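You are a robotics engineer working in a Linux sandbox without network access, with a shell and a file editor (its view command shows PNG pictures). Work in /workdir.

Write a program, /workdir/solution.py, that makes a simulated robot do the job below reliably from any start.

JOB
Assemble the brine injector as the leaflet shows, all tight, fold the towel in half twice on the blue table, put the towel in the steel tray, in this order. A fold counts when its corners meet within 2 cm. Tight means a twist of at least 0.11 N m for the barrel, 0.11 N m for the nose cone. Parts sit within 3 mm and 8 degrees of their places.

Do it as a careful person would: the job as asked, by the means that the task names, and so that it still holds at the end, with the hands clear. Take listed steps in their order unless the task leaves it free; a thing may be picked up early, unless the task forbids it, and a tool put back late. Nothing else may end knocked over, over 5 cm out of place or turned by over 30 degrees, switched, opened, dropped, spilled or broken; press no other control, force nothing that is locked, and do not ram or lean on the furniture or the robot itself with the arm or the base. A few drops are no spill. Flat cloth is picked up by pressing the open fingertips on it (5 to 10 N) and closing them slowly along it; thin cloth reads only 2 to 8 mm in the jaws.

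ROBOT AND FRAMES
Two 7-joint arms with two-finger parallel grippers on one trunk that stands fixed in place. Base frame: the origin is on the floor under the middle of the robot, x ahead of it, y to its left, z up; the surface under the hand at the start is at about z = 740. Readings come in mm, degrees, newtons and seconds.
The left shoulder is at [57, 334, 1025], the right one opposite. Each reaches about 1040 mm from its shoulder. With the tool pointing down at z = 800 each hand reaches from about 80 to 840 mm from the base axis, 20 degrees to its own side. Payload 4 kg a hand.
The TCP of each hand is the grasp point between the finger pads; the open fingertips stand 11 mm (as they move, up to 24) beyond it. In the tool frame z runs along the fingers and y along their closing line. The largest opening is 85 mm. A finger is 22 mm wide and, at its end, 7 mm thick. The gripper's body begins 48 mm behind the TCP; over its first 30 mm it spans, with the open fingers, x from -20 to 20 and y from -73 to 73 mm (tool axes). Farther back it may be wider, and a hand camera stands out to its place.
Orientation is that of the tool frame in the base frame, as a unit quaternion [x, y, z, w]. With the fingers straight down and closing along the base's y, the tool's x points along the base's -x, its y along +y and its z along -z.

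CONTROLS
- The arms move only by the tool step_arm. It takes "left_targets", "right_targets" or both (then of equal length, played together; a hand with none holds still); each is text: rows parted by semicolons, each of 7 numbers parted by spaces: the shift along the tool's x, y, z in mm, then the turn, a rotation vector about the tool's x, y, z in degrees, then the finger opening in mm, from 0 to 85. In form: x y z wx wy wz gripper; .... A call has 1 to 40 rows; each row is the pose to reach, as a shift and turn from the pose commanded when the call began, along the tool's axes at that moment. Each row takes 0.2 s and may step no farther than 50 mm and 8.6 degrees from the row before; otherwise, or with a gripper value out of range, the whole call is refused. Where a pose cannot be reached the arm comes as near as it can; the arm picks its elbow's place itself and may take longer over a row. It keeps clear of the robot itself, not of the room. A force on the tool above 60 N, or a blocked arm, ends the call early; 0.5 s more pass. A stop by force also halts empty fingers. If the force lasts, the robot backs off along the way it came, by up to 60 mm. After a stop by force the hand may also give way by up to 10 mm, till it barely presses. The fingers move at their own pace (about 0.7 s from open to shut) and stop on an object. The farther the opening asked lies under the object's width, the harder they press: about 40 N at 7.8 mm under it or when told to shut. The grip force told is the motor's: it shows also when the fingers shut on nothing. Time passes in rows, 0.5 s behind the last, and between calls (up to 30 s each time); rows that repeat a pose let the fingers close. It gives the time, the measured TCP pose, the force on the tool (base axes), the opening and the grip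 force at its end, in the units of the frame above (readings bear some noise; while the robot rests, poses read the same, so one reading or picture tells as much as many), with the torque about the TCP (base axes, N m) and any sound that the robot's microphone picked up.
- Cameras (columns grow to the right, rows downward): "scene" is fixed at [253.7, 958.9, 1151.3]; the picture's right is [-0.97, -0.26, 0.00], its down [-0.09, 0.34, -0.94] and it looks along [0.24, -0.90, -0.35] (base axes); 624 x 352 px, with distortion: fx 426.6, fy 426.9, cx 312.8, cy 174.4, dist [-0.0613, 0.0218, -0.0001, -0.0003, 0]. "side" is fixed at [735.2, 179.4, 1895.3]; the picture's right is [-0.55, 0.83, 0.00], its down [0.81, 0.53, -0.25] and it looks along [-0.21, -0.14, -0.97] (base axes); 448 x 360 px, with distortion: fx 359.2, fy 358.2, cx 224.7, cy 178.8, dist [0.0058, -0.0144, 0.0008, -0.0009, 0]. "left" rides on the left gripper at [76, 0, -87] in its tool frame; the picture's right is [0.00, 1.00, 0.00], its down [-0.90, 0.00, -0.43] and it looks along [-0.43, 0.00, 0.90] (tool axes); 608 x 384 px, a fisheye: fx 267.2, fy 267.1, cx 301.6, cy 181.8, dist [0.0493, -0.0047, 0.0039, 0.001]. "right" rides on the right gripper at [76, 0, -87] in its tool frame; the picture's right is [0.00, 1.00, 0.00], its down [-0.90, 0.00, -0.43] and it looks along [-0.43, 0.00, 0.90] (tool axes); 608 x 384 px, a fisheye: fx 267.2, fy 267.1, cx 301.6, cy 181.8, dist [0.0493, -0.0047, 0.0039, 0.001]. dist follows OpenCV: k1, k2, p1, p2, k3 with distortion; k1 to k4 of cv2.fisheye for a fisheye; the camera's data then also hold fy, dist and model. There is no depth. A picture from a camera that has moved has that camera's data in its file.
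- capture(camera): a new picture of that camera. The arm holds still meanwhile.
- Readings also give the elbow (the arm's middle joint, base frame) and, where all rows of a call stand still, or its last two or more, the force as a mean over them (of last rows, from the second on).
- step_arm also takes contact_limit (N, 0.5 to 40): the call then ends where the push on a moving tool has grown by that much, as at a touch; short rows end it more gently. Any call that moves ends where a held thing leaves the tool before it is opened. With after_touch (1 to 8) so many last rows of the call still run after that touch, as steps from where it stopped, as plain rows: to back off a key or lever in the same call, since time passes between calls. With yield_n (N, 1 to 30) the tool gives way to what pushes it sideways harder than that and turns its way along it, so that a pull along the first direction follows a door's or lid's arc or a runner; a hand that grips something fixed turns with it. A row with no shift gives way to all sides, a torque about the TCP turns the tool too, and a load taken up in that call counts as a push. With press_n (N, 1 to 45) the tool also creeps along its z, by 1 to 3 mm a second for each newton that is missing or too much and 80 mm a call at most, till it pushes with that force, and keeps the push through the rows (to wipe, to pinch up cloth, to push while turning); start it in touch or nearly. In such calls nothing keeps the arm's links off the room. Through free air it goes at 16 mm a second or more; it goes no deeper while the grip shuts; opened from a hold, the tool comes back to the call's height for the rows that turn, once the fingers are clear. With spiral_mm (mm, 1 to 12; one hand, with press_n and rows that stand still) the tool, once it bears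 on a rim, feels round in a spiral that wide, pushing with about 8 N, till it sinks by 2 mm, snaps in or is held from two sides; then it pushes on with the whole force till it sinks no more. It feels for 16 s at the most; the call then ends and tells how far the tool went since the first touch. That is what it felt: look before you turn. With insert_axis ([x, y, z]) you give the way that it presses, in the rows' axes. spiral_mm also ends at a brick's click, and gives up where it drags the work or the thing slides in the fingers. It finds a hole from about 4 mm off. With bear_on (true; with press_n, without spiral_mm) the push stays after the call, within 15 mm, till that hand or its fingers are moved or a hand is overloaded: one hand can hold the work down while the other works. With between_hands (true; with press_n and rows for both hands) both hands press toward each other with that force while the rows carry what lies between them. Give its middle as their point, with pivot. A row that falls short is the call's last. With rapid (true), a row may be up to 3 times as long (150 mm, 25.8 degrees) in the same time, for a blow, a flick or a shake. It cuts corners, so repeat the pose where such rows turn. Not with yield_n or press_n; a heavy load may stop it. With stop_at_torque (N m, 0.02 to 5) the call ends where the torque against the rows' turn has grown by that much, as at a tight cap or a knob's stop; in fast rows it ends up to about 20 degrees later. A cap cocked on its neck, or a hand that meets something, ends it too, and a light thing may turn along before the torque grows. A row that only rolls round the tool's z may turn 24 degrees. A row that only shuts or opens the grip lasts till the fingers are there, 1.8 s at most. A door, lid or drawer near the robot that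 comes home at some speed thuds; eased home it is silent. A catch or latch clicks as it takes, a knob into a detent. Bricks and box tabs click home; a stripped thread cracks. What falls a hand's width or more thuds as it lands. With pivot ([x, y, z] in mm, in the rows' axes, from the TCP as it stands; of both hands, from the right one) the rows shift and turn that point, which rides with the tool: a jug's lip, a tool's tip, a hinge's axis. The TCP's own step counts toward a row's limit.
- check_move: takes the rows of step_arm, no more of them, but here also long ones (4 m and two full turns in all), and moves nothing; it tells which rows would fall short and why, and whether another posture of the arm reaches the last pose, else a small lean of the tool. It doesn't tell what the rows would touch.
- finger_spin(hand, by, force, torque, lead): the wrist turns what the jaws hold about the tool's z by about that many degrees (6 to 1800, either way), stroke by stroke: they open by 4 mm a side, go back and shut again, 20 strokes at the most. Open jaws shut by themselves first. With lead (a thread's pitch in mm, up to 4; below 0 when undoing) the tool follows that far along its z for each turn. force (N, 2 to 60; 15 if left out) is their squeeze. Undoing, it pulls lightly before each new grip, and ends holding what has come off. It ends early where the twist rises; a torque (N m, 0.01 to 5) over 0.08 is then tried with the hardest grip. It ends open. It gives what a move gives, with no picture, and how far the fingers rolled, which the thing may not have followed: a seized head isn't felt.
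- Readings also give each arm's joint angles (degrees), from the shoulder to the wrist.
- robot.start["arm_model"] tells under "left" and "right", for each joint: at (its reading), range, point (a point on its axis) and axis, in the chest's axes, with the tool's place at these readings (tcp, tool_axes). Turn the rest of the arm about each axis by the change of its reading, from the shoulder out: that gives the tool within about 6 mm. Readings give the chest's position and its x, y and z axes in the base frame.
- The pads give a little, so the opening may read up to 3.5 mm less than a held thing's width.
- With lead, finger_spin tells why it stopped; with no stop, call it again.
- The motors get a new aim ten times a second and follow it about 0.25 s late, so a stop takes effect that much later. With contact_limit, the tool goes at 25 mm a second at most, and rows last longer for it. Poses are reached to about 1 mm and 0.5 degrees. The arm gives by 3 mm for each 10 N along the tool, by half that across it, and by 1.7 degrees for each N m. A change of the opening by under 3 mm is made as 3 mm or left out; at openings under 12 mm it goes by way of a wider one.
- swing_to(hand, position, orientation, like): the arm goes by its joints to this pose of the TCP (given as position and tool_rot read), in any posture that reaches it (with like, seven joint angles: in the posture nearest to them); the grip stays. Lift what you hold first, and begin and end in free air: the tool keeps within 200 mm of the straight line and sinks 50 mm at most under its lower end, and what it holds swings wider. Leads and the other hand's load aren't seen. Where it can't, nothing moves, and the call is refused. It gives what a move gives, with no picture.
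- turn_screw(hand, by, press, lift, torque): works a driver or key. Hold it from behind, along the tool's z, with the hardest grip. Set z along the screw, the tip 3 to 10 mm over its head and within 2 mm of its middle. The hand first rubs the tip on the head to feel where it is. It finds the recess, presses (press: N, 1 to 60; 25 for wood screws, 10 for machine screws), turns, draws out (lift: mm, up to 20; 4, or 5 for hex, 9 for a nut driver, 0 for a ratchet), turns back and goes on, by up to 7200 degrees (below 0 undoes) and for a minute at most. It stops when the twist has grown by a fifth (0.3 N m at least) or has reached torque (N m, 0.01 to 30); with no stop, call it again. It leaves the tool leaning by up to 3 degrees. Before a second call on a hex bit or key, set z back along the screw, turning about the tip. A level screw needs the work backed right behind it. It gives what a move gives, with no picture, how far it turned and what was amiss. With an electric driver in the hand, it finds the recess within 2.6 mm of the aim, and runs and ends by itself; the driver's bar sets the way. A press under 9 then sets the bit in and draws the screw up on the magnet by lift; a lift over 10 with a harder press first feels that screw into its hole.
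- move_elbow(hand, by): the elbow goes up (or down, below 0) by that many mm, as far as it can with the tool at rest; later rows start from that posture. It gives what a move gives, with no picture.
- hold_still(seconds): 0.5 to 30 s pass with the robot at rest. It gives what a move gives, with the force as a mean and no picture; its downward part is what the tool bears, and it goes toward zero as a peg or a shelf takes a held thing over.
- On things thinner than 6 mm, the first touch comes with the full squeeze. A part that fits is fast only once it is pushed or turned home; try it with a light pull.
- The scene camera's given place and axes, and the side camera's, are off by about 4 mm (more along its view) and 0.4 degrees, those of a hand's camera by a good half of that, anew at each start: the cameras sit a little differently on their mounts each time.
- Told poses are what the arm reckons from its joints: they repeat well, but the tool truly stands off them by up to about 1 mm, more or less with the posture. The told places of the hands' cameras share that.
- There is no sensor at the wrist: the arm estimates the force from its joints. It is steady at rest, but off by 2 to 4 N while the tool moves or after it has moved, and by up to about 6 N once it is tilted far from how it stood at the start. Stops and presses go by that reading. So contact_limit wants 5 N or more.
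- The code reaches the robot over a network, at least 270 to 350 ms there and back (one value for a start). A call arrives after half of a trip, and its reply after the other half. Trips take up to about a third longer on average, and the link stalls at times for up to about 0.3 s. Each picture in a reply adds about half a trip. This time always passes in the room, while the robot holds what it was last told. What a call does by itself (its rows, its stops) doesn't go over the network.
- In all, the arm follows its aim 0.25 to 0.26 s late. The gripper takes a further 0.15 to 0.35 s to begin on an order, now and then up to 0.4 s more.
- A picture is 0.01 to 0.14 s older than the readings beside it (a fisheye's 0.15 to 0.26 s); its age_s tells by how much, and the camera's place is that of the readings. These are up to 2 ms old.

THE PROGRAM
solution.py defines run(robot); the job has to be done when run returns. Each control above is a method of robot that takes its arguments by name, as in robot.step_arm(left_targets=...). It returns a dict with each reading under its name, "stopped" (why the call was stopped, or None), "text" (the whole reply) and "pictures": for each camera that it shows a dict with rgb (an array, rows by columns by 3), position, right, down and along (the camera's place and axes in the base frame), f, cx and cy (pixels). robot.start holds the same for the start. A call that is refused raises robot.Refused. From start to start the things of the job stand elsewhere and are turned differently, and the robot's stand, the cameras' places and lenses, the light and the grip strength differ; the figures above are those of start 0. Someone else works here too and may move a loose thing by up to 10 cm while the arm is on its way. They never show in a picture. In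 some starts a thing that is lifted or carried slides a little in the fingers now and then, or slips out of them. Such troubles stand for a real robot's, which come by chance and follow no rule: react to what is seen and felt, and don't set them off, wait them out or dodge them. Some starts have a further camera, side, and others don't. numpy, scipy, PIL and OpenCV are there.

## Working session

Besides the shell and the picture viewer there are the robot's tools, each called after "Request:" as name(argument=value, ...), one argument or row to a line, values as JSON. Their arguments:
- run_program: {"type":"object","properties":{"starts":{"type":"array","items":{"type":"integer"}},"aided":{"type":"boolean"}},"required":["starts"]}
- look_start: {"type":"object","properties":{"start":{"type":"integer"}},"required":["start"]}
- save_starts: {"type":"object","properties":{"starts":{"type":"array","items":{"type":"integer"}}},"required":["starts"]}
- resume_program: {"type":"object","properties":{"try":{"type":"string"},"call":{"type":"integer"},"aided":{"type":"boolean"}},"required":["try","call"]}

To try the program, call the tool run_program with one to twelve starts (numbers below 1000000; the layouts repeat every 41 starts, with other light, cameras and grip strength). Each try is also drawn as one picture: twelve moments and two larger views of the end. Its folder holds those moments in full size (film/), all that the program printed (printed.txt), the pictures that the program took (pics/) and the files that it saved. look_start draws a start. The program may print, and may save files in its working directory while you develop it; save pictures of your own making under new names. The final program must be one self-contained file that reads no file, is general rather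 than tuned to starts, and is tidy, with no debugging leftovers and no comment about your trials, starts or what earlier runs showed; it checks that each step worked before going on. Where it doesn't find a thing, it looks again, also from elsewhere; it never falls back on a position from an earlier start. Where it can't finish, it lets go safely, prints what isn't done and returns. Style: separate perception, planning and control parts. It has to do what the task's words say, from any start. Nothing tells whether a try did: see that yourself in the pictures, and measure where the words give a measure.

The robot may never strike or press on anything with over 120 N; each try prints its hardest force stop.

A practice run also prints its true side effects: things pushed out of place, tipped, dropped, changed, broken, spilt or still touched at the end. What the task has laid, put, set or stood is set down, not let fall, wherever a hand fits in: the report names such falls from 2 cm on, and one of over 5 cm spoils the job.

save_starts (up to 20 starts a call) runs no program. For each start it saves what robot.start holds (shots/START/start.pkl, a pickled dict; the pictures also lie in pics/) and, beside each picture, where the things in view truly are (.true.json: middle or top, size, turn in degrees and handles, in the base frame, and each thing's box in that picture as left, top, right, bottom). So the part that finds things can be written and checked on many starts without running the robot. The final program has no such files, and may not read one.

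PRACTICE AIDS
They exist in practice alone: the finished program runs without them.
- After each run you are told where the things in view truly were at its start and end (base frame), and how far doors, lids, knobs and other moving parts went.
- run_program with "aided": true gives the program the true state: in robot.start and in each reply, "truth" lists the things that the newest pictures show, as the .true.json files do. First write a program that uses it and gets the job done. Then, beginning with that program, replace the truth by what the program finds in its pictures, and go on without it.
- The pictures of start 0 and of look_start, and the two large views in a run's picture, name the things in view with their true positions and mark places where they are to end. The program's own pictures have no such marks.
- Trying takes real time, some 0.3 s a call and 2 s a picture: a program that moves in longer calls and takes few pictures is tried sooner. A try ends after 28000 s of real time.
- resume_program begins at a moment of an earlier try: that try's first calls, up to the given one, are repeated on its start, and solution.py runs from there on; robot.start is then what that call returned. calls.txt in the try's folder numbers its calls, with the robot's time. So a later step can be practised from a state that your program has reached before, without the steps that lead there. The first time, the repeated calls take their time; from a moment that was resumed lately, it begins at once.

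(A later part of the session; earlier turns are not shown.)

```bash
cd /workdir && cat src/i_control.py src/j_scout.py
```

```text
# ---------------------------------------------------------------------------
# Control: moves and pictures
# ---------------------------------------------------------------------------

class Trouble(Exception):
    """A step did not go as planned; it may be tried again."""


class Blocked(Trouble):
    """A move was not begun, for want of a way."""


class Bump(Trouble):
    """An arm met something on its way."""


class Slip(Trouble):
    """What a hand held has left it."""


class Failure(Exception):
    """The job can't go on."""


class Rig:
    """The robot, with its two arms and what is known of the things round it."""

    def __init__(self, robot):
        self.robot, self.reply = robot, robot.start
        self.left, self.right = self.arms = Arm(robot.start, "left"), Arm(robot.start, "right")
        self.things = {"table": TABLE}
        self.planner = Planner(self.arms, self.things)
        self.table_colours, self.clicks = {}, 0
        self.chance = np.random.default_rng(0)

    def call(self, control, goals=(), **arguments):
        """Use one of the robot's controls. Returns why it was stopped, or None."""
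        try:
            self.reply = getattr(self.robot, control)(**arguments)
        except self.robot.Refused as refusal:
            raise Blocked(f"{control} was refused: {refusal}") from None
        self.clicks += bool(re.search("heard:.*(click|snap)", self.reply["text"]))
        for arm in self.arms:
            arm.read(self.reply)
            aim = goals[arm].towards(arm.pose, 0.4) if arm in goals else arm.aim
            arm.aim = arm.pose if self.reply["stopped"] or max(aim.gap(arm.pose)) > 1.2 else aim
        for arm in self.arms:
            if arm.load and (arm.width < 2 or "left the tool" in str(self.reply["stopped"])):
                arm.load = None
                raise Slip(f"the {arm.name} hand lost what it held")
        return self.reply["stopped"]

    def view(self, arm, picture):
        view = View(picture, self.table_colours.get(arm.name))
        self.table_colours.setdefault(arm.name, view.table_colour)
        view.pose = view.pose @ arm.mount
        view.hiding = [Body(hand_shape(a.width), a.pose) for a in self.arms]
        return view

    def look(self, arm):
        return self.view(arm, self.robot.capture(camera=arm.name)["pictures"][arm.name])

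    @contextlib.contextmanager
    def avoiding(self, body):
        """Keep the arms out of a room whose contents are not known yet."""
        self.things["unknown"] = body
        try:
            yield
        finally:
            del self.things["unknown"]

    @staticmethod
    def rows(arm, track):
        steps = [(arm.aim.inverse() @ pose, opening) for pose, opening in track]
        return "; ".join(" ".join(f"{value:.2f}" for value in (*step.p, *rotvec(step.R), opening)) for step, opening in steps)

    def play(self, tracks, **options):
        """Run rows of (pose, opening), given for each arm that moves. Returns why they were stopped, or None."""
        for first in range(0, len(next(iter(tracks.values()))), 40):
            targets, goals = {}, {}
            for arm, track in tracks.items():
                targets[arm.name + "_targets"] = self.rows(arm, track[first:first + 40])
                goals[arm], arm.opening = track[first:first + 40][-1]
            stopped = self.call("step_arm", goals, **targets, **options)
            if stopped:
                return stopped
        return None

    def in_reach(self, tracks):
        targets = {arm.name + "_targets": self.rows(arm, track[::-math.ceil(len(track) / 40)][::-1]) for arm, track in tracks.items()}
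        try:
            text = self.robot.check_move(**targets)["text"]
        except self.robot.Refused:
            return False
        return "every row is in reach" in text and "fall short" not in text

    def glide(self, ways, openings):
        """Run each arm through its rows of (pose, joints), if they are in reach; tells whether it was done."""
        tracks = {arm: [(pose, openings.get(arm, arm.opening) if i > len(way) - 4 else arm.opening)
                        for i, (pose, _) in enumerate(way + way[-1:])] for arm, way in ways.items()}
        if not self.in_reach(tracks):
            return False
        stopped = self.play(tracks)
        if stopped:
            raise Bump(f"an arm was stopped on its way: {stopped}")
        return all(max(arm.pose.gap(way[-1][0])) < 5 for arm, way in ways.items())

    def follow(self, paths, step=35.0, rest=1, **options):
        """Move each arm on straight lines through the poses of its path, all in the same time."""
        paths = {arm: [arm.aim, *path] for arm, path in paths.items()}
        counts = paces(paths.values(), step, 7.5)
        return self.play({arm: [(pose, arm.opening) for pose in through(path, counts) + path[-1:] * rest]
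                          for arm, path in paths.items()}, **options)

    def line(self, arm, *path, **options):
        return self.follow({arm: path}, **options)

    def feel(self, arm, goal, step=1.5, limit=6.0):
        """Move slowly towards the goal; tells whether something was touched on the way."""
        return bool(self.line(arm, goal, step=step, rest=0, contact_limit=limit)) or norm(goal.p - arm.pose.p) > 2.5

    def creep(self, arm, goal, slow=8.0):
        """The same over a longer way, only the last of it slowly."""
        return self.feel(arm, goal.shifted(slow * unit(arm.pose.p - goal.p)), 5, 8) or self.feel(arm, goal)

    def set_opening(self, arm, opening, pace=85.0):
        count = max(1, math.ceil(abs(opening - arm.width) / pace))
        self.play({arm: [(arm.aim, value) for value in np.linspace(min(arm.width, 85), opening, count + 1)[1:]]})

    def travel(self, arm, goal, opening):
        """Go through free air to a (pose, joints), round whatever is known to stand in the way; tells whether it was done."""
        for detour in (0, 0, 1, 2.5):
            stops, before = self.planner.route(arm, *goal, detour), arm.pose
            if stops is None:
                return False
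            rows = self.planner.rows_for(arm, stops)
            if rows and self.glide({arm: rows}, {arm: opening}):
                return True
            if arm.pose is before and self.swing(arm, stops):
                if abs(opening - arm.opening) > 2:
                    self.set_opening(arm, opening)
                return True
        return False

    def swing(self, arm, stops):
        """Go by the joints through these stops; tells whether the robot took them all."""
        for pose, joints in stops:
            try:
                if max(arm.pose.gap(pose)) > 0.3 and self.call(
                        "swing_to", {arm: pose}, hand=arm.name, position=pose.p.tolist(), like=joints.tolist(),
                        orientation=Rotation.from_matrix(pose.R).as_quat().tolist()):
                    raise Bump(f"the {arm.name} arm was stopped on its way: {self.reply['stopped']}")
            except Blocked:
                return False
        return True

    def travel_both(self, goals, openings):
        """Take both arms to their (pose, joints), at once or in an order that leaves each a way; tells whether it was done."""
        rows = self.planner.rows_for_both(goals)
        if rows and self.glide(rows, openings):
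            return True

        def leeway(arm):
            return apart(arm.bulk(*zip(goals[arm]), 85), self.other(arm).claimed()[None])[0]

        for first, second in itertools.permutations(sorted(self.arms, key=leeway, reverse=True)):
            with first.imagined(*goals[first]):
                possible = self.planner.route(second, *goals[second])
            if possible and all(self.travel(arm, goals[arm], openings.get(arm, arm.opening)) for arm in (first, second)):
                return True
        return False

    def other(self, arm):
        return self.right if arm is self.left else self.left

    def choices(self, arm, poses, costs=0.0):
        """The cheapest few of these poses as (pose, joints), wherever the other arm is now."""
        return Planner([arm], self.things).choices(arm, poses, costs)

    def lead(self, arm, goals, opening, places, ahead=(), stay=False):
        """Take an arm to the first of these (pose, joints) that it gets to, and the other to one of its places.

        The places, poses with their costs, keep clear of the stops ahead too. With stay it moves only if it has to."""
        other = self.other(arm)
        for goal in goals:
            with arm.imagined(*goal, ahead):
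                free = stay and apart(arm.claimed()[None], other.claimed()[None])[0] > 25
            if free and self.travel(arm, goal, opening):
                return
            with arm.imagined(*goal, ahead):
                spots = self.planner.choices(other, *places, 25)
            if any(self.travel_both({arm: goal, other: spot}, {arm: opening}) for spot in spots):
                return
        raise Blocked(f"the {arm.name} arm has no way to where it is needed")

    def aside(self, arm, spot):
        """Places for an idle arm, out of the way to a spot and out of its picture."""
        side, yaw = arm.kinematics.outward, bearing(-arm.pose.R[:, 0] + arm.pose.R[:, 2])
        places = lattice((-90, -170, -260), (350, 420, 500), (1060, 1110), range(-90, 91, 30))
        x, y = np.clip(spot[0], 420, 560), side * np.clip(side * spot[1], -330, 200)
        poses = [Pose(vec(x + dx, y + side * dy, z), down(yaw + dyaw)) for dx, dy, z, dyaw in places]
        return poses, np.abs(places - places[3]).sum(1) / 150

    def let_go(self):
        """Lower whatever is still held till it bears on something, open the fingers and raise them."""
        for arm in self.arms:
            with contextlib.suppress(Trouble):
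                if arm.opening == 0 and arm.width > 0.9:
                    self.feel(arm, arm.pose.shifted((TABLE_Z + 25 - arm.pose.p[2]) * Z), 4)
                    arm.load = None
                    self.set_opening(arm, min(arm.width + 12, 85), 4)
                if arm.pose.p[2] < TABLE_Z + 280:
                    drawn_back = arm.pose @ Pose(-45 * Z)
                    self.line(arm, drawn_back, drawn_back.shifted(60 * Z), step=5, contact_limit=10)


# ---------------------------------------------------------------------------
# Control: looking for things
# ---------------------------------------------------------------------------

class Scout:
    """Finds the things with the hands' cameras."""

    SEARCH_ORDER = (CAP, CONE, PISTON, COLLAR, GUARD, NEEDLE, PLUNGER, NOZZLE, BARREL, SPRING)

    def __init__(self, rig):
        self.rig, self.things = rig, rig.things
        self.doubted = []

    def overview(self):
        """Find the large things from high up; returns the views."""
        rig = self.rig
        views = [rig.view(arm, rig.robot.start["pictures"][arm.name]) for arm in rig.arms]
        table, _ = locate_table(views)

        def over(y):
            places = lattice((-30, -80, -130, -200), (160, 180, 200), (-20, -30))
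            return [Pose(table.p + (dx, y, 325), down(yaw, pitch)) for dx, yaw, pitch in places], np.arange(len(places)) / 12

        for left, right in ((330, -170), (130, -370), (450, -20)):
            with rig.avoiding(Body(Shape(Box((0, -600, 0), (340, 500, 265))), table)):
                rig.lead(rig.left, rig.choices(rig.left, *over(left)), 85, over(right))
            views += [rig.look(arm) for arm in rig.arms]
            for i, arm in enumerate(rig.arms if len(views) == 4 else ()):
                arm.mount = camera_mount(views[i::2], arm.width)
                for view in views[i::2]:
                    view.pose = view.pose @ arm.mount
            found = find_furniture(views)
            missing = [name for name, (_, score) in found.items() if score < 0.45]
            if not missing:
                self.things.update({name: body for name, (body, _) in found.items()})
                return views
        raise Failure(f"the {missing[0]} is not to be found")

    def survey(self):
        """Find everything that the job needs."""
        rig, things = self.rig, self.things
        far = self.overview()
        table, middle = things["table top"].pose, things["stand"].pose @ vec(-10, 0, 35)
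        with rig.avoiding(Body(Shape(Box((-340, -130, 0), (300, 615, 135))), table)):
            views = [self.look_down(table @ vec(x, 360, 0), 300) for x in (20, -130, -270)]
            for yaw in (230, 130):
                places = lattice((240, 265, 290), yaw + vec(-15, 0, 15), (-15, 0, 15))
                poses = [viewpoint(middle, distance, down(*angles)) for distance, *angles in places]
                views.append(self.look_from(rig.left, poses, places[:, 0] / 40))
        stand, _ = refine(things["stand"], views[-2:], (5, 5, 1.5, 0, 0, 2), reaches=(5, 3, 2, 1.5))
        things["stand"] = stand.at(stand.pose.shifted((TABLE_Z - stand.pose.p[2]) * Z))
        things["towel"] = find_towel(views + far[2:], things) or self.hunt_towel()
        for part in self.SEARCH_ORDER:
            body, score = search(part, views + far[2:3], things, self.doubt)
            if score > 0.7 * part.least_score:
                things[part.name] = body
        for part in self.SEARCH_ORDER:
            if part.name not in things:
                self.hunt(part, things["board"].middle)
        self.note_pegs(things[PLUNGER.name].middle - things["board"].middle)

    def note_pegs(self, way):
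        """The board's holders; it looks the same from both ends, but the plunger's lies this way."""
        pose = self.things["board"].pose
        self.things["pegs"] = Body(BOARD_PEGS, pose @ Pose(np.zeros(3), turn(Z, 180 * (pose.R[:, 0] @ way < 0))))

    def mind_board(self, view):
        """Look for the board anew if this view shows the bare table where it was."""
        pixels = view.project(self.things["board"].pose @ frame_points((-145, -50), (145, 50), 10, 12)[None])
        bare = sample(view.likeness("blue"), pixels)[(sample(np.float32(view.open_to_view), pixels) > 0.9) & view.shows(pixels)]
        if (bare > 0.7).sum() > max(4, len(bare) / 5):
            with contextlib.suppress(Failure):
                self.find_again("board", find_board)
                self.note_pegs(self.things["pegs"].pose.R[:, 0])
            return False
        return True

    def look_from(self, arm, poses, costs, opening=85):
        rig = self.rig
        rig.lead(arm, rig.choices(arm, poses, costs), opening, rig.aside(rig.other(arm), poses[costs.argmin()].p), stay=True)
        return rig.look(arm)

    def look_down(self, spot, distance):
        """A view from above of the table round a spot."""
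        places = lattice(distance + vec(0, 40, 80), (120, 150, 180, 210, 240), range(-50, 11, 10))
        poses = [viewpoint(vec(*spot[:2], TABLE_Z), far, down(*angles), 14) for far, *angles in places]
        costs = np.abs(places - (distance, 180, -10)) @ (1 / vec(60, 30, 20))
        return self.look_from(self.rig.left if spot[1] > -60 else self.rig.right, poses, costs)

    def close_look(self, arm, part, other_pose):
        """A near and open view of a part, that makes a good pair with one from another pose of the hand."""
        body = self.things[part.name]
        places = lattice((170, 210, 260), range(0, 360, 20), (0, -20, 20, -40, -60))
        poses = [viewpoint(body.middle, distance, down(*angles), 4) for distance, *angles in places]
        points = body.pose @ body.shape.samples(15)
        screens = [other for other in self.rig.planner.obstacles(part.name, "table", "board", "pegs")
                   if other.distance(body.middle[None])[0] < 120]
        costs = [6 * unseen(points[::max(1, len(points) // 12)], pose, screens) + other_pose.gap(pose)[1] / 60
                 + abs(angle_between(pose @ CAMERA.p - body.middle, other_pose @ CAMERA.p - body.middle) - 45) / 12 for pose in poses]
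        facing = np.abs(units(np.array([pose @ CAMERA.p for pose in poses]) - body.middle) @ body.axis)
        costs += places[:, 0] / 40 + 20 * self.doubt(body) * self.rig.chance.random(len(poses))
        return self.look_from(arm, poses, costs + 12 * (part.bore > 0) * shortfall(facing, 0.9), max(arm.opening, 25))

    def doubt(self, body):
        """What it counts against a match that closer looks there have shown no such part."""
        return 0.12 * sum(other.shape is body.shape and norm(other.middle - body.middle) < 20 for other in self.doubted)

    def confirm(self, part, views):
        """Set a part's pose by these views, the newest last; if they don't show it there, look for it. Tells which."""
        known = self.things[part.name]
        body, score = recognise(part, views, known.middle, self.things, 12)
        if body and not part.sheer:
            score = min(score, 1.3 * match([Evidence(views[-1], part, self.things)], body, (1.5,)))
        if body and score > part.least_score * max(1 - 2 * self.doubt(known), 0.5):
            self.things[part.name] = part.at(matched(part, known.pose, body.pose))
            return self.mind_board(views[-1])
        self.doubted.append(self.things.pop(part.name))
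        self.mind_board(views[-1])
        self.hunt(part, known.middle)
        return False

    def reconsider(self, part, arm):
        """Look again at a part that can't be got at where it seems to be; in the end, look for it elsewhere."""
        self.doubted.append(self.things[part.name])
        with contextlib.suppress(Blocked):
            if self.doubt(self.doubted[-1]) < 0.3:
                first = self.close_look(arm, part, arm.pose)
                self.confirm(part, [first, self.close_look(arm, part, arm.pose)])
                return
        del self.things[part.name]
        self.hunt(part, self.things["board"].middle)

    def round_of_views(self, spot, distance):
        """Views of the table, of a spot first and then of all the rest, the nearest first."""
        spots = self.things["table top"].pose @ lattice((-230, -20, 190), (-470, -160, 150, 460), [0])
        for place in [spot, *sorted(spots, key=lambda place: norm(place - spot))]:
            try:
                view = self.look_down(place, distance)
            except Trouble:
                continue
            yield view

    def hunt(self, part, spot):
        """Look for a part that is not where it was."""
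        def doubt(body):
            return self.doubt(body) + np.clip((norm((body.middle - spot)[:2]) - 120) / 1500, 0, 0.15)

        best, views = (None, 0.0), []
        for view in self.round_of_views(spot, 290):
            views = [*views[-1:], view]
            best = max(best, search(part, views, self.things, doubt), key=lambda found: found[1])
            if best[1] > part.least_score + 0.05:
                break
        if best[1] < 0.5 * part.least_score:
            raise Failure(f"the {part.name} is not to be found")
        self.things[part.name] = best[0]

    def hunt_towel(self):
        for view in self.round_of_views(self.things["table top"].pose @ vec(-200, 0, 0), 400):
            towel = find_towel([view], self.things)
            if towel:
                return towel
        raise Failure("the towel is not to be found")

    def find_again(self, name, finder):
        """Look where one of the large loose things is now."""
        for view in self.round_of_views(self.things[name].middle, 380):
            body, score = finder([view.without(self.things["leaflet"], self.things["stand"])])
            if score > 0.55:
                self.things[name] = body
                return
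        raise Failure(f"the {name} is not to be found")
```

```bash
cd /workdir && cat src/h_plan.py src/a_geom.py
```

```text
# ---------------------------------------------------------------------------
# Planning: room for the arms
# ---------------------------------------------------------------------------

@functools.lru_cache(maxsize=64)
def hand_balls(opening):
    """The hand as rows of (x, y, z, radius) in the tool frame."""
    half, tip = opening / 2, fingertip(opening)
    knuckle = np.linspace((16, -80), (half + 8, tip - 42), 4)
    coupler = np.linspace((half + 25, tip - 47), (57 + opening / 10, -68 - opening / 5), 3)
    side = np.concatenate([
        lattice((-11, -5.5, 0, 5.5, 11), (half, half + 6.8), [tip], [0]),
        lattice((-7.8, -2.6, 2.6, 7.8), [half + 3.4], tip - vec(4, 10, 17, 25, 33), [3.4]),
        lattice((-4, 4), [half + 7], tip - vec(11.5, 19, 27, 35), [5.5]),
        lattice((-6, 6), half + vec(9, 16, 25), [tip - 43], [8]),
        [(x, y, z, 6) for x in (-13, 0, 13) for y, z in knuckle],
        [(x, y, z, 9) for x in (-5, 5) for y, z in coupler],
        [(0, 10, -64, 16), (0, 24, -82, 21), (52, 27, -155, 22)]])
    middle = [(0, 0, -64, 16), (0, 0, -126, 43), (0, 0, -165, 42), (0, 0, -205, 48), (0, 0, -255, 48),
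              (0, 0, -309, 52), (82, 0, -99, 26), (55, 0, -112, 18), (52, 0, -155, 22)]
    return np.concatenate([side, side * [1, -1, 1, 1], middle])


def placed(balls, p, R):
    """The balls at each of several poses."""
    centres = balls[:, :3] @ R.transpose(0, 2, 1) + p[:, None]
    return np.concatenate([centres, np.broadcast_to(balls[:, 3:], centres.shape[:2] + (1,))], -1)


def placed_at(balls, poses):
    return placed(balls, np.array([pose.p for pose in poses]), np.array([pose.R for pose in poses]))


def link_balls(skeleton):
    """Upper arm and forearm as balls, for rows of (shoulder, elbow, wrist)."""
    shares = np.linspace(0.2, 1, 6)[:, None]
    centres = np.concatenate([skeleton[:, [i]] + shares * (skeleton[:, [i + 1]] - skeleton[:, [i]]) for i in (0, 1)], 1)
    return np.concatenate([centres, np.full(centres.shape[:2] + (1,), 58.0)], -1)


def gaps(balls, bodies, limit=50.0):
    """Each ball's distance from the nearest of the bodies, up to a limit."""
    x, y, z, radii = np.ascontiguousarray(balls.reshape(-1, 4).T)
    result, reach = np.full(len(radii), float(limit)), radii + limit
    for body in bodies:
        corners = body.pose @ body.shape.vertices
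        near = np.flatnonzero(z - reach < corners[:, 2].max())
        for values, low, high in zip((x, y), corners.min(0), corners.max(0)):
            near = near[np.abs(values[near] - (low + high) / 2) < (high - low) / 2 + reach[near]]
        if len(near):
            distances = body.distance(np.stack([x[near], y[near], z[near]], -1)) - radii[near]
            result[near] = np.minimum(result[near], distances)
    return result.reshape(balls.shape[:-1])


class Arm:
    """One arm as last read. Its load is a body in the tool frame; its mount corrects the camera's told pose.

    Rows count from its aim: the pose that it was sent to, in part corrected by where it got."""

    def __init__(self, start, name):
        self.name, self.kinematics = name, Kinematics(start, name)
        self.opening, self.load, self.mount = 85.0, None, Pose(np.zeros(3))
        self.bound_for = []
        self.read(start)
        self.aim = self.pose

    def read(self, reply):
        self.pose = Pose(reply[self.name + "_position"], Rotation.from_quat(reply[self.name + "_tool_rot"]).as_matrix())
        self.joints = np.array(reply[self.name + "_joint angles"], float)
        self.force = np.array(reply[self.name + "_ft_force"], float)
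        self.width = float(reply[self.name + "_gripper_width"])

    @contextlib.contextmanager
    def imagined(self, pose, joints, bound_for=()):
        """Let the arm count as standing elsewhere for a while."""
        real, self.pose, self.joints, self.bound_for = (self.pose, self.joints, self.bound_for), pose, joints, bound_for
        try:
            yield
        finally:
            self.pose, self.joints, self.bound_for = real

    def balls(self):
        """The hand and its load in the tool frame."""
        hand = hand_balls(self.width)
        if self.load is None:
            return hand
        points = self.load.pose @ self.load.shape.samples(14)
        return np.concatenate([hand, np.pad(points, ((0, 0), (0, 1)))])

    def bulk(self, poses, joints, opening):
        """The whole arm, coarsely, at each of these poses."""
        side = opening / 2
        hand = np.concatenate([hand_balls(opening)[-8:], lattice([0], (-1, 1), [0], [0]) * (side + 8) + (0, 0, 2, 22),
                               lattice([0], (-1, 1), [-72], [30]) * (1, 36 + side / 4, 1, 1),
                               lattice([0], (-1, 1), [-30], [28]) * (1, 16 + 0.8 * side, 1, 1)])
        return np.concatenate([placed_at(hand, poses), link_balls(self.kinematics.forward(joints)[2])], 1)

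    def claimed(self):
        """The room that the arm takes up where it is and where it is bound for."""
        return self.bulk(*zip((self.pose, self.joints), *self.bound_for), self.width).reshape(-1, 4)

    def sweep(self, start, end, step):
        """Tool positions, tool orientations and skeletons on the way through the joints between two (pose, joints)."""
        shares = spaced(0, 1, step / max(np.abs(end[1] - start[1]).max(), 16))[:, None]
        p, R, skeleton = self.kinematics.forward(start[1] + shares * (end[1] - start[1]))
        errors = [rotvec(R[i].T @ stop[0].R) for i, stop in ((0, start), (-1, end))]
        return (p + (1 - shares) * (start[0].p - p[0]) + shares * (end[0].p - p[-1]),
                R @ from_rotvec((1 - shares) * errors[0] + shares * errors[1]), skeleton)


def apart(balls, others):
    """For each row of both, the least distance between two sets of balls."""
    distances = np.linalg.norm(balls[:, :, None, :3] - others[:, None, :, :3], axis=-1)
    return (distances - balls[:, :, None, 3] - others[:, None, :, 3]).min((1, 2))


class Planner:
    """Finds postures and ways for the arms among the things that are known."""

    MARGIN = 28.0

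    def __init__(self, arms, things):
        self.arms, self.things = arms, things

    def obstacles(self, *ignoring):
        return [body for name, body in self.things.items() if name not in ("table top", *ignoring)]

    def room(self, arm, balls, *ignoring):
        """For each placing of the balls, their least distance from the things and from the other arm."""
        coarse = balls[:, (balls[0, :, 3] > 15) | (np.arange(balls.shape[1]) % 9 == 0)]
        return np.min([gaps(balls, self.obstacles(*ignoring)).min(-1),
                       *(apart(coarse, other.claimed()[None]) for other in self.arms if other is not arm)], axis=0)

    def hand_room(self, arm, balls):
        """The same for the hand, which also has to keep off the columns that bear the arms."""
        x, y, _ = arm.kinematics.shoulder
        column = lattice([x], (y, -y), (820, 920, 1020, 1120), [80])
        return np.minimum(self.room(arm, balls), apart(balls[:, ::9], column[None]))

    def postures(self, arm, poses):
        """For each pose the best posture whose links stay clear, and its cost."""
        joints, cost = arm.kinematics.postures(poses)
        cost = cost + np.abs(joints - arm.joints).max(-1) / 200
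        rows, order = np.arange(len(poses)), np.argsort(cost, axis=1)
        best, least = joints[rows, order[:, 0]], np.full(len(poses), np.inf)
        for rank in (0, 3, 6, 10, 15):
            pending = rows[np.isinf(least) & np.isfinite(cost[rows, order[:, rank]])]
            if len(pending):
                tried = joints[pending, order[pending, rank]]
                clear = self.room(arm, link_balls(arm.kinematics.forward(tried)[2])) > 15
                best[pending[clear]] = tried[clear]
                least[pending[clear]] = cost[pending[clear], order[pending[clear], rank]]
        return best, least

    def posture(self, arm, poses):
        """Joint angles for each of these neighbouring poses, all in one posture with the links clear, and its cost."""
        joints, cost = arm.kinematics.postures(poses)
        cost = np.where(np.abs(np.diff(joints, axis=0)).max((0, 2)) < 60, cost.max(0), np.inf)
        for best in np.argsort(cost)[[0, 3, 6, 10, 15]]:
            if np.isfinite(cost[best]) and gaps(link_balls(arm.kinematics.forward(joints[:, best])[2]), self.obstacles()).min() > 15:
                return joints[:, best], float(cost[best])
        return None, np.inf

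    def swing_is_clear(self, arm, start, end):
        """Whether the way through the joints between two (pose, joints) keeps the margin, bar at its ends."""
        p, R, skeleton = arm.sweep(start, end, 4)
        balls = placed(arm.balls(), p, R)
        room = np.minimum(self.hand_room(arm, balls), self.room(arm, link_balls(skeleton)))
        needed = np.full(len(room), self.MARGIN)
        for i in (0, -1):
            moved = np.linalg.norm(balls[..., :3] - balls[i, :, :3], axis=-1).max(1)
            needed = np.minimum(needed, room[i] - 2 + 0.15 * np.maximum(moved - 25, 0))
        return bool((room >= needed).all())

    def free_stops(self, arm, start, poses):
        """Those of the poses that lie in free air and that the arm can swing to in much the same posture."""
        options, cost = arm.kinematics.postures(poses)
        change = np.abs(options - start[1]).max(-1)
        rows, best = np.arange(len(poses)), (cost + change / 8).argmin(1)
        usable = np.isfinite(cost[rows, best]) & (change[rows, best] < 75) & (self.hand_room(arm, placed_at(arm.balls(), poses)) > 15)
        stops = [(poses[i], options[i, best[i]]) for i in rows[usable]]
        return [stop for stop in stops if self.swing_is_clear(arm, start, stop)]

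    def ways_out(self, arm, start):
        """Ways from a (pose, joints) up into free air, as lists of such stops."""
        pose, shoulder = start[0], arm.kinematics.shoulder
        inward = unit((shoulder - pose.p) * [1, 1, 0])
        ways = (Z, Z + 0.6 * inward, Z - pose.R[:, 2] / 2, Z + 1.5 * inward, *(Z + turn(Z, a) @ inward for a in (-55, 55)))
        stops = self.free_stops(arm, start, [pose.shifted(lift * way) for lift in (50, 110, 180, 260) for way in ways])
        found = [[start]] + [[start, stop] for stop in stops]
        hubs = [Pose(vec(x, share * shoulder[1], z), pose.R) for x, z in ((380, 1170), (480, 1100)) for share in (0.3, 1.2)]
        highest = max(found, key=lambda way: way[-1][0].p[2])
        return found + [highest + [hub] for hub in self.free_stops(arm, highest[-1], hubs)]

    def route(self, arm, goal, posture, detour=0):
        """Stops (pose, joints) that lead to the goal, or None. With a detour they pass that many times 100 mm higher."""
        start, end = (arm.pose, arm.joints), (goal, posture)
        if not detour and self.swing_is_clear(arm, start, end):
            return self.split(arm, start, end)

        def length(pair):
            lowest = min(way[-1][0].p[2] for way in pair) - min(arm.pose.p[2], goal.p[2])
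            return (sum(40 + norm(b[0].p - a[0].p) for a, b in itertools.pairwise(pair[0] + pair[1][::-1]))
                    + 10 * max(100 * detour - lowest, 0) * (detour > 0))

        pairs = sorted(itertools.product(self.ways_out(arm, start), self.ways_out(arm, end)), key=length)
        for up, over in pairs[:40] + pairs[40::5] + pairs[-12:]:
            if self.swing_is_clear(arm, up[-1], over[-1]):
                return [stop for leg in itertools.pairwise(up + over[::-1]) for stop in self.split(arm, *leg)]
        return None

    def split(self, arm, start, end):
        """Stops along a swing, so that no piece strays far from its straight line."""
        joints = np.linspace(start[1], end[1], 9)
        p, R, _ = arm.kinematics.forward(joints)
        stray = np.linalg.norm(p - np.linspace(p[0], p[-1], 9), axis=1).max()
        if stray < 150 and p[:, 2].min() > min(p[0, 2], p[-1, 2]) - 35:
            return [end]
        middle = (Pose(p[4], R[4]), joints[4])
        return self.split(arm, start, middle) + self.split(arm, middle, end)

    def rows_for(self, arm, stops):
        """The way through these stops as (pose, joints) a row apart, or None where elbow or wrist have to be led."""
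        rows = []
        for start, end in itertools.pairwise([(arm.pose, arm.joints), *stops]):
            p, R, skeleton = arm.sweep(start, end, 2)
            flips = start[1][1] < 0 or start[1][5] * end[1][5] < 200 or skeleton[0, 1, 2] < arm.kinematics.shoulder[2]
            if flips or gaps(link_balls(skeleton[::3])[:, :-2], self.obstacles(), 60).min() < 60:
                return None
            poses = [Pose(*pair) for pair in zip(p, R)]
            progress = np.cumsum([0] + [max(a.gap(b) / vec(47, 8.2)) + 1e-6 for a, b in itertools.pairwise(poses)])
            for place in np.interp(spaced(0, progress[-1], 1)[1:], progress, np.arange(len(poses))):
                i = min(int(place), len(poses) - 2)
                rows.append((poses[i].towards(poses[i + 1], place - i), start[1] + place / (len(poses) - 1) * (end[1] - start[1])))
        return rows

    def rows_for_both(self, goals):
        """Rows that take both arms to their (pose, joints) at the same time, or None."""
        tracks = {}
        for arm, goal in goals.items():
            stops = Planner([arm], self.things).route(arm, *goal)
            tracks[arm] = stops and self.rows_for(arm, stops)
        if not all(tracks.values()):
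            return None
        for delays in ((0, 0), (0, 5), (5, 0), (0, 12), (12, 0)):
            rows = {arm: [(arm.pose, arm.joints)] * (1 + delay) + track for delay, (arm, track) in zip(delays, tracks.items())}
            rows = {arm: track + track[-1:] * (max(map(len, rows.values())) - len(track)) for arm, track in rows.items()}
            room = apart(*(arm.bulk(*zip(*track), arm.width) for arm, track in rows.items()))
            if room.min() > min(self.MARGIN, room[0] - 3, room[-1] - 3):
                return {arm: track[1:] for arm, track in rows.items()}
        return None

    def choices(self, arm, poses, costs=0.0, margin=15.0):
        """The cheapest few of these poses that the arm can take and that differ from each other, as (pose, joints)."""
        joints, cost = self.postures(arm, poses)
        room = self.hand_room(arm, placed_at(arm.balls(), poses))
        cost = np.where(room > margin, cost + costs + np.maximum(1 - room / 40, 0), np.inf)
        chosen = []
        while len(chosen) < 4 and np.isfinite(cost.min()):
            chosen.append((poses[cost.argmin()], joints[cost.argmin()]))
            cost[[max(chosen[-1][0].gap(pose)) < 40 for pose in poses]] = np.inf
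        return chosen


def viewpoint(target, distance, R, above=8.0):
    """The tool pose, turned as R, whose camera has the target so many degrees above the middle of its picture."""
    return Pose(target - distance * (R @ CAMERA.R @ turn(X, above) @ Z) - R @ CAMERA.p, R)


def unseen(points, pose, bodies):
    """The share of the points that these bodies hide from the camera of a hand at this pose."""
    return hidden(points, pose @ CAMERA.p, bodies).mean()


def through(poses, counts):
    """Poses on the straight lines between these, so many on each."""
    return [a.towards(b, (i + 1) / count) for (a, b), count in zip(itertools.pairwise(poses), counts) for i in range(count)]


def paces(paths, step, turn_by):
    """How many steps each leg takes where several paths are run in the same time."""
    needs = [[max(a.gap(b) / vec(step, turn_by)) for a, b in itertools.pairwise(path)] for path in paths]
    return np.maximum(np.ceil(np.max(needs, axis=0)), 1).astype(int)
import contextlib
import copy
import dataclasses
import functools
import itertools
import math
import re

import cv2
import numpy as np
from scipy import ndimage, spatial
from scipy.spatial.transform import Rotation

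# ---------------------------------------------------------------------------
# Geometry (millimetres and degrees throughout)
# ---------------------------------------------------------------------------

X, Y, Z = np.eye(3)


def vec(*values):
    return np.array(values, float)


def unit(v):
    v = np.asarray(v, float)
    return v / max(np.linalg.norm(v), 1e-12)


def norm(v):
    return float(np.linalg.norm(v))


def wrap(angle, period=360.0):
    return (angle + period / 2) % period - period / 2


def heading(angle):
    """The level unit vector at this angle from the base's x."""
    return vec(math.cos(math.radians(angle)), math.sin(math.radians(angle)), 0)


def bearing(v):
    return math.degrees(math.atan2(v[1], v[0]))


def turn(axis, angle):
    return Rotation.from_rotvec(unit(axis) * math.radians(angle)).as_matrix()


def rotvec(R):
    return Rotation.from_matrix(R).as_rotvec(degrees=True)


def from_rotvec(w):
    return Rotation.from_rotvec(np.asarray(w, float), degrees=True).as_matrix()


def angle_between(a, b):
    return math.degrees(math.acos(np.clip(unit(a) @ unit(b), -1, 1)))


def align(a, b):
    """The least rotation that takes direction a to direction b."""
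    axis = np.cross(unit(a), unit(b))
    return np.eye(3) if norm(axis) < 1e-9 else turn(axis, angle_between(a, b))


def down(yaw=0.0, pitch=0.0):
    """Tool orientation: fingers down, the camera looking towards yaw; pitch swings the fingers that way."""
    return turn(Z, yaw) @ turn(Y, -pitch) @ np.diag([-1.0, 1.0, -1.0])


class Pose:
    def __init__(self, p, R=None):
        self.p = np.array(p, float)
        self.R = np.eye(3) if R is None else np.array(R, float)

    def __matmul__(self, other):
        if isinstance(other, Pose):
            return Pose(self.p + self.R @ other.p, self.R @ other.R)
        return np.asarray(other, float) @ self.R.T + self.p

    def inverse(self):
        return Pose(-self.R.T @ self.p, self.R.T)

    def shifted(self, shift):
        return Pose(self.p + shift, self.R)

    def turned(self, R, about=None):
        about = self.p if about is None else about
        return Pose(about + R @ (self.p - about), R @ self.R)

    def towards(self, other, share):
        w = rotvec(self.R.T @ other.R)
        return Pose(self.p + share * (other.p - self.p), self.R @ from_rotvec(share * w))

    def gap(self, other):
        """Distance and angle to another pose."""
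        return norm(other.p - self.p), norm(rotvec(self.R.T @ other.R))
```

```bash
cd /workdir && cat exp/dbg.py exp/e8.py exp/which.py exp/e11.py; cat tools/build.sh tools/tl.sh; cat tmp/fk3.py
```

```text
# ---- practice only ----
import pickle, time, traceback
np.set_printoptions(precision=1, suppress=True, linewidth=170)
LOG = open('log.txt', 'w')
TRUTH = {}
COUNT = [0]
TAG = ['']
PART = {p.name: p for p in PARTS}
def log(*a): print(*a, file=LOG, flush=True)
def take_truth(r):
    for t in r.get('truth') or []:
        TRUTH[{'steel tray': 'tray'}.get(t['name'], t['name'])] = t
class Spy:
    def __init__(self, robot):
        self.robot, self.start, self.Refused = robot, robot.start, robot.Refused
        self.last = robot.start; self.n = 0; self.rig = None
        take_truth(robot.start)
        pickle.dump(robot.start, open('start.pkl', 'wb'))
    def __getattr__(self, name):
        def call(**kw):
            t0 = self.last.get('t', 0)
            try:
                r = getattr(self.robot, name)(**kw)
            except self.robot.Refused as e:
                log('REFUSED', name, {k: v for k, v in kw.items() if 'targets' not in k}, e); raise
            self.n += 1
            take_truth(r)
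            if name == 'capture' and kw['camera'] == 'scene': pass
            elif name == 'capture':
                COUNT[0] += 1
                state = {k: v for k, v in self.last.items() if k not in ('pictures', 'text', 'truth', 'arm_model')}
                extra = {}
                if self.rig:
                    extra = dict(things={k: (b.pose.p, b.pose.R) for k, b in self.rig.things.items()},
                                 mounts={a.name: (a.mount.p, a.mount.R) for a in self.rig.arms},
                                 loads={a.name: a.load and (a.load.pose.p, a.load.pose.R) for a in self.rig.arms},
                                 table=dict(self.rig.table_colours))
                f = 'v%03d_%s_%s.pkl' % (COUNT[0], kw['camera'], TAG[0].replace(' ', '-'))
                pickle.dump({'pic': r['pictures'][kw['camera']], 'state': state, 'truth': r.get('truth'), **extra}, open(f, 'wb'))
                log('  #%d %s' % (self.n, f))
            elif name == 'check_move':
                if 'every row is in reach' not in r['text']: log('  #%d check' % self.n, r['text'][:300])
            elif 'left_position' in r:
                dq = max(np.abs(np.array(r[h + '_joint angles']) - self.last[h + '_joint angles']).max() for h in ('left', 'right'))
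                self.last = r
                hands = [h for h in ('left', 'right') if kw.get('hand') == h or h + '_targets' in kw] or ['left']
                text = [l for l in r['text'].split('\n') if l and not l.startswith(('t:', 'left_', 'right_', 'chest', 'truth')) and 'joints allow a turn' not in l]
                opts = {k: v for k, v in kw.items() if 'targets' not in k and k not in ('hand', 'position', 'orientation', 'like')}
                log('  #%d %s t=%.1f' % (self.n, name, r['t']), *['%s %s F%s w%.1f' % (h[0], np.array(r[h + '_position']), np.array(r[h + '_ft_force']), r[h + '_gripper_width']) for h in hands],
                    opts or '', 'rows %d' % (1 + [v for k, v in kw.items() if 'targets' in k][0].count(';')) if name == 'step_arm' else '', 'q%d' % dq, ' '.join(text)[:400], ('dq %.0f' % np.abs(np.array(r[kw['hand'] + '_joint angles']) - kw['like']).max()) if 'like' in kw else '')
            return r
        return call
def true_body(name):
    t = TRUTH[name]; shape = PART[name].shape
    yaw = t['yaw'] + (90 if name in ('plunger', 'winged cap') else 0)
    R = turn(Z, yaw) @ turn(Y, t['tilt'])
    p = resting(PART[name], t['centre'], R, max(740, t['foot_top_z'][0])); q = Pose(np.array(t['centre']) - R @ shape.middle, R)
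    return PART[name].at(p if abs(p.p[2] - q.p[2]) < 1.1 else q)
def tb(n):
    t = TRUTH[n]; return 'truth %s t%d y%d z%s' % (t['centre'], t['tilt'], t['yaw'], t['foot_top_z'])
def tw():
    t = TRUTH['towel']; c = np.array(t['own_corners'])
    return 'own %s open %s top %s' % ((c - [0, 0, 740]).astype(int).tolist(), t['lies_open'], t['top_z'] - 740), 'gaps', sorted(int(norm(a - b)) for a, b in itertools.combinations(c, 2)), {k: v for k, v in t.items() if k not in ('name', 'centre', 'corners', 'own_corners', 'lies_open', 'top_z', 'box')} or ''
def safe(f, *a):
    try: return f(*a)
    except Exception as e: return '-'
def wrap_method(owner, name, before=None, after=None):
    old = owner[name] if isinstance(owner, dict) else getattr(owner, name)
    def new(*a, **k):
        try: before and before(*a, **k)
        except Exception: log('SPYERR', traceback.format_exc())
        t0 = time.process_time()
        r = old(*a, **k); CPU[0] = time.process_time() - t0
        try: after and after(r, *a, **k)
        except Exception: log('SPYERR', traceback.format_exc())
        return r
    if isinstance(owner, dict): owner[name] = new
    else: setattr(owner, name, new)
CPU = [0]
def tag(t): TAG[0] = t
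def spy_all(rig):
    G = globals(); now = lambda: 't=%.0f' % rig.reply['t']
    real_print = print
    G['print'] = lambda *a, **k: real_print(*a, **k) if k else (real_print(*a), log('PRINT', *a))
    wrap_method(Scout, 'survey', lambda s: tag('survey'), lambda r, s: [log('SURVEY', now(), n, b.middle, b.axis, safe(tb, n)) for n, b in s.things.items() if n in PART or n == 'stand'])
    wrap_method(G, 'search', None, lambda r, p, *a: log('SEARCH', p.name, r[0] and r[0].middle, '%.2f' % r[1], 'cpu %.1f' % CPU[0], safe(tb, p.name)))
    wrap_method(G, 'find_furniture', None, lambda r, v: log('FURN', [(n, b.pose.p[:2].round().tolist(), round(float(s), 2)) for n, (b, s) in r.items()]))
    wrap_method(G, 'find_tray', None, lambda r, v: log('TRAY', r[0].pose.p, '%.0f %.2f' % (bearing(r[0].pose.R[:, 0]), r[1]), TRUTH.get('tray', {}).get('top')))
    wrap_method(Scout, 'hunt', lambda s, p, spot: (tag(p.name + ' hunt'), log('HUNT', p.name, spot, safe(tb, p.name))))
    wrap_method(Assembly, 'persist', lambda s, p, aim: (tag(p.name + ' look'), log('=====', p.name, aim, now())))
    wrap_method(G, 'plan_step', None, lambda r, *a: log('STEP', 'cpu %.1f' % CPU[0], r and ' '.join(map(str, (r.arm.name, r.part.name, r.kind, r.pick.hold.slant, 'hold', r.pick.hold.tool.p, 'costs', np.array([r.pick.hold.cost, r.pick.cost, r.place.cost]), 'open', r.pick.opening, r.place.opening, 'pick z', r.pick.tool.R[:, 2], 'place z', r.place.tool.R[:, 2])))))
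    scores = []
    wrap_method(G, 'recognise', None, lambda r, *a: scores.append(r[1]))
    wrap_method(G, 'match', None, lambda r, e, b, reaches: len(reaches) == 1 and log('SEEN', e[0].part.name, b.middle, b.axis, 'scores %.2f %.2f' % (scores[-1], r), safe(tb, e[0].part.name)))
    wrap_method(Assembly, 'take', lambda s, step: tag(step.part.name + ' take'), lambda r, s, step: log('TAKEN', 'width %.1f' % step.arm.width))
    wrap_method(Assembly, 'line_up', lambda s, p, place: tag(p.name + ' align'), lambda r, s, p, place: log('MOUTH', r and r.p))
    wrap_method(StandViews, 'held', None, lambda r, s, pose, tool: log('HELD', s.part.name, r.middle, r.axis, 'change', (tool.inverse() @ r.middle) - (tool.inverse() @ (pose @ s.part.shape.middle)), rotvec(tool.R.T @ r.pose.R @ pose.R.T @ tool.R), 'off', s.mouth() - r.pose.p, 'known', [round(getattr(k, 'support', -1), 2) for k in s.known], 'cpu %.1f' % CPU[0], safe(tb, s.part.name)))
    wrap_method(Assembly, 'bring', None, lambda r, s, *a: log('   bottom', (s.hand.pose @ s.hand.load.pose).p - TABLE_Z * Z, 'TOUCH' * bool(r)))
    wrap_method(Assembly, 'insert', lambda s, p, m: tag(p.name + ' insert'), lambda r, s, p, m: log('INSERT', r, (s.hand.pose @ s.hand.load.pose).p - TABLE_Z * Z))
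    wrap_method(Assembly, 'press', None, lambda r, s, c: log('PRESSED', 'clicks', rig.clicks - c, s.hand.load and s.held_pose().p - TABLE_Z * Z))
    wrap_method(Assembly, 'press_down', lambda s, p, *a: (tag(p.name + ' pressdown'), log('PRESS DOWN')))
    wrap_method(Assembly, 'feel_for_way', lambda s, p, m: log('CAUGHT'), lambda r, s, p, m: log('FELT', r and r.p - m.p))
    wrap_method(Scout, 'mind_board', None, lambda r, *a: r or log('BOARD MOVED'))
    wrap_method(Assembly, 'spin', None, lambda r, s, *a: log('SPIN', r, {k: v for k, v in rig.reply.items() if not k.startswith(('left', 'right', 'chest', 'truth', 'text', 'pic'))}))
    wrap_method(Assembly, 'check', lambda s, p, seat: tag(p.name + ' done'))
    wrap_method(StandViews, 'seated', None, lambda r, s, pose: log('SEATED', s.part.name, r[0].pose.p - TABLE_Z * Z, 'rise %.1f' % (r[0].pose.p[2] - pose.p[2]), 'sup %.2f' % r[1], safe(tb, s.part.name)))
    def looked(o, s):
        log('LOOK', now(), 'folds', len(s.folds), 'area %.2f' % (o.area / 101500), 'rect %.0f %.0f %.2f' % o.rectangle()[1:], 'weaves', [(len(w.cells), w.last.astype(int).tolist(), w.hems.round(1).tolist()) for w in o.weaves[:2]], *safe(tw))
    wrap_method(TowelWork, 'inspect', lambda s: tag('inspect%d' % len(s.folds)), looked)
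    def planned(r, *a):
        option, courses = r; tag('pre')
        if courses and len(option.stages) > 4: log('PLAN', '%.1fs' % CPU[0], 'optcost %.1f' % option.cost, 'fold', np.array(option.folded), 'span %.0f' % norm(option.stages[2][0].point - option.stages[2][-1].point), 'drop %.0f' % (option.stages[4][0].point[2] - 752), 'lean %.0f' % option.stages[4][0].lean, 'front %.0f way %.0f' % (bearing(front_of(option.stages[0])), bearing(front_of(option.stages[-1]))), [(c.arm.name, round(float(c.cost), 1), c.poses[1].p.round().tolist(), round(angle_between(c.poses[1].R[:, 2], -Z))) for c in courses])
    wrap_method(G, 'plan_handling', None, planned)
    def drawn(r, s, courses, stages, step):
        log('DRAW', stages.start, r, [c.arm.width for c in courses])
        if HANG and len(courses[0].poses) > 6 and (stages.start == 3 and courses[0].poses[5].p[2] < 950 or stages.start == 5 and s.folds):
            tag('hang%d' % len(s.folds)); rig.robot.capture(camera='scene'); log('HANG', *safe(tw))
            if s.folds: rig.look(courses[0].arm)
    wrap_method(TowelWork, 'draw', None, drawn)
    wrap_method(Outline, 'likeness_near', None, lambda r, *a: log('LIKE', r))
HANG = False
def begin(robot):
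    robot = Spy(robot); rig = robot.rig = Rig(robot); spy_all(rig)
    return rig, Scout(rig)
def guarded(rig, *jobs):
    for job in jobs:
        try: job()
        except Exception: log('FAIL', traceback.format_exc()); print('FAIL', traceback.format_exc().splitlines()[-1]); rig.let_go()
    log('END t=%.0f cpu %.0f' % (rig.reply['t'], time.process_time()))
def towel_only(rig, scout):
    far = scout.overview()
    rig.things['injector'] = Body(Shape(Lathe((22, 70), (22, 240)), Box((-8, -40, 70), (8, 40, 85)), Lathe((8, 12), (8, 52), at=(-52, 0))), rig.things['stand'].pose)
    rig.things.update({n: true_body(n) for n in PART if n in TRUTH})
    rig.things['towel'] = find_towel(far[2:], rig.things) or scout.hunt_towel()
    TowelWork(rig, scout).run()
def assembly_only(rig, scout):
    scout.survey(); Assembly(rig, scout).run()
def run(robot):
    rig, scout = begin(robot)
    guarded(rig, lambda: assembly_only(rig, scout), lambda: TowelWork(rig, scout).run())
TOWELS = {0: [558, -160], 1: [441, -77], 2: [525, -96], 3: [508, -124], 4: [514, -7], 5: [469, -171], 6: [629, -112], 7: [587, 17], 8: [558, -32], 9: [654, -173], 10: [586, -155], 11: [508, -136], 12: [354, -110], 13: [429, -192], 14: [529, -79], 15: [514, -150], 16: [489, -43], 17: [616, -53], 18: [565, -27], 19: [556, 18], 20: [570, -230], 21: [587, 26], 22: [564, -115], 23: [586, -26], 24: [429, -35], 25: [523, -40], 26: [619, -87], 27: [555, -135], 28: [601, -41], 29: [627, -79], 30: [490, -103], 31: [479, -34], 32: [568, -129], 33: [473, -88], 34: [471, -139], 35: [548, -78], 36: [526, -14], 37: [518, 9], 38: [522, -133], 39: [470, -129], 40: [559, -154]}
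def which_start(): return min(TOWELS, key=lambda k: norm(np.array(TOWELS[k]) - TRUTH["towel"]["centre"][:2])) if "towel" in TRUTH else -1
class TimeUp(BaseException): pass
def cap_time(rig, limit):
    old = Rig.call
    def call(self, *a, **k):
        if self.reply['t'] > limit: raise TimeUp()
        return old(self, *a, **k)
    Rig.call = call
VARIANTS = {2: (80, 10, 20, 80, 10, 20, 80), 5: (70, 10, 0, 66, 10, 0, 32), 7: (85, 14, 20, 80, 10, -15, 80), 12: (80, 7, 0, 80, 7, 0, 80),
            16: (70, 14, 20, 66, 14, 20, 32), 19: (85, 10, 0, 85, 10, 20, 32), 4: (80, 10, 20, 80, 10, 0, 80), 8: (60, 10, 20, 56, 10, 20, 80)}
def run(robot):
    global HANG
    rig, scout = begin(robot); s = which_start(); log('START', s, time.time())
    try:
        if s in VARIANTS:
            HANG = True; cap_time(rig, 540); v = VARIANTS[s]; log('VARIANT', v)
            SWEEPS[1:] = v[0], v[3]; TowelWork.PRESSES[1:] = v[1], v[4]; LEANS[1:] = v[2], v[5]; TowelWork.RELEASES[2] = v[6]
            guarded(rig, lambda: towel_only(rig, scout))
        else:
            cap_time(rig, 1130)
            guarded(rig, lambda: assembly_only(rig, scout))
    except TimeUp:
        log('TIMEUP'); print('time up')
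#!/bin/sh
cd /workdir
if [ -n "$1" ]; then cat src/*.py exp/dbg.py "$@" > solution.py; else cat src/*.py > solution.py; fi
python -m py_compile solution.py && wc -l solution.py
#!/bin/bash
# tl.sh RUN START... : one line for each handling of the towel
R=$1; shift
for s in "$@"; do echo "== $s"; python - "$R" "$s" <<'PY'
import sys,re
out=''
for l in open(f'/workdir/runs/{sys.argv[1]}_start{sys.argv[2]}/log.txt'):
    l=l.strip()
    if l.startswith('LOOK'):
        print(out); m=re.match(r'LOOK t=(\d+) folds (\d) area (\S+) rect (.*?) weaves \[(.*?)\] own.*open (\S+) top (\S+) gaps (\[.*?\])',l)
        out='t%s f%s a%s r%s %s o%s g%s'%(m[1],m[2],m[3],m[4],re.sub(r'[\[\] ]','',m[5].split('), (')[0]),m[6],m[8].replace(' ','') if m[2]!='0' else '') if m else l[:100]
    elif l.startswith('PLAN'): out+=' | '+re.sub(r"\[\('.*",'',re.sub(r'PLAN \S+ optcost|fold \[\] ','',l)).replace('  ',' ')+'/'.join(x[0]+p for x,p in re.findall(r"\('(\w+)'.*?\], (\d+)\)",l))
    elif l.startswith('DRAW'): a=l.split(' ',3); out+=' '+a[2][0]+a[3].replace(' ','')
    elif l.startswith(('PRINT','VARIANT','FAIL')): out+=' ## '+l[:80]
print(out)
PY
done
exec(open('/workdir/tmp/fk2.py').read())
def pickle_dump(*a): pass
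pickle = type('P', (), {'dump': staticmethod(pickle_dump)})
def find_furniture(views):
    T = TRUTH; t = np.array(T['blue table']['top']); b = T['drying board']
    l = T.get('leaflet', {'yaw': -90, 'centre': t + [130, 10, 0]}); R = turn(Z, wrap(l['yaw'] + 90, 180))
    th = {'table top': Body(TABLE_TOP, Pose(t)), 'stand': Body(STAND, Pose(t + [-50, 245, 0]), colour='white'), 'board': Body(BOARD, on_table(*b['centre'][:2], b['yaw'] + 90)),
          'tray': Body(TRAY, on_table(*T['tray'].get('top', T['tray'].get('centre'))[:2], T['tray']['yaw'])), 'leaflet': Body(LEAFLET, Pose(vec(*l['centre'][:2], 740) - R @ vec(96, 0, 0), R @ LEAFLET_LEAN))}
    CLOTH.update(pose=on_table(*T['towel']['centre'][:2], 37 * SEED), size=(230, 220), cut=(-10, -120)[SEED % 2]); CLOTH['tray'] = th['tray']
    return {n: (b, 1) for n, b in th.items()}
def find_tray(views): return CLOTH['tray'], 1
def camera_mount(*a): return Pose(np.zeros(3))
def refine(body, *a, **k): return body, 1
def find_towel(*a): return heap_round(np.array(TRUTH['towel']['centre']) + 95 * Lathe.CIRCLE, 55)
def search(part, *a): return true_body(part.name), 0.9
def recognise(part, views, spot, things, reach): return things[part.name], 0.9
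class Evidence:
    def __init__(self, view, part, things): self.part = part
def match(*a): return 0.9
Scout.mind_board = lambda self, view: True
class StandViews:
    known = []
    def __init__(self, views, things, part, pose): self.things, self.part = things, part
    def mouth(self): return self.things['stand'].pose @ vec(self.part.place, 0, self.part.entry)
    def held(self, pose, tool): return self.part.at(pose)
    def seated(self, pose): return self.part.at(pose), 0.9
_take, _bring, _release, _press = Assembly.take, Assembly.bring, Assembly.release, Assembly.press
def take(self, step): self.rig.robot.robot.grip = step.pick.hold.width; self.part = step.part; return _take(self, step)
def release(self, arm, access): _release(self, arm, access); self.rig.robot.robot.grip = 2.5
def bring(self, pose, step, limit=6):
    low = TABLE_Z + self.part.seat + 1 - pose.p[2]
    _bring(self, pose.shifted(max(low, 0) * Z), step, limit); return low > 0
def press(self, clicks): self.rig.clicks += (SEED % 2 == 0 or not self.hand.load)
Assembly.take, Assembly.bring, Assembly.release, Assembly.press = take, bring, release, press
_pinch = TowelWork.pinch
def pinch(self, *a): self.rig.robot.robot.grip = self.rig.robot.robot.cloth = 2.2 + 1.3 * len(self.folds); return _pinch(self, *a)
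TowelWork.pinch = pinch
_handle2 = TowelWork.handle
def handle(self, options, outline):
    r = _handle2(self, options, outline)
    if r and len(self.folds) == 2: CLOTH.update(pose=Pose(CLOTH['tray'].pose.p * [1, 1, 0] + [0, 0, 740], CLOTH['pose'].R))
    return r
TowelWork.handle = handle
```

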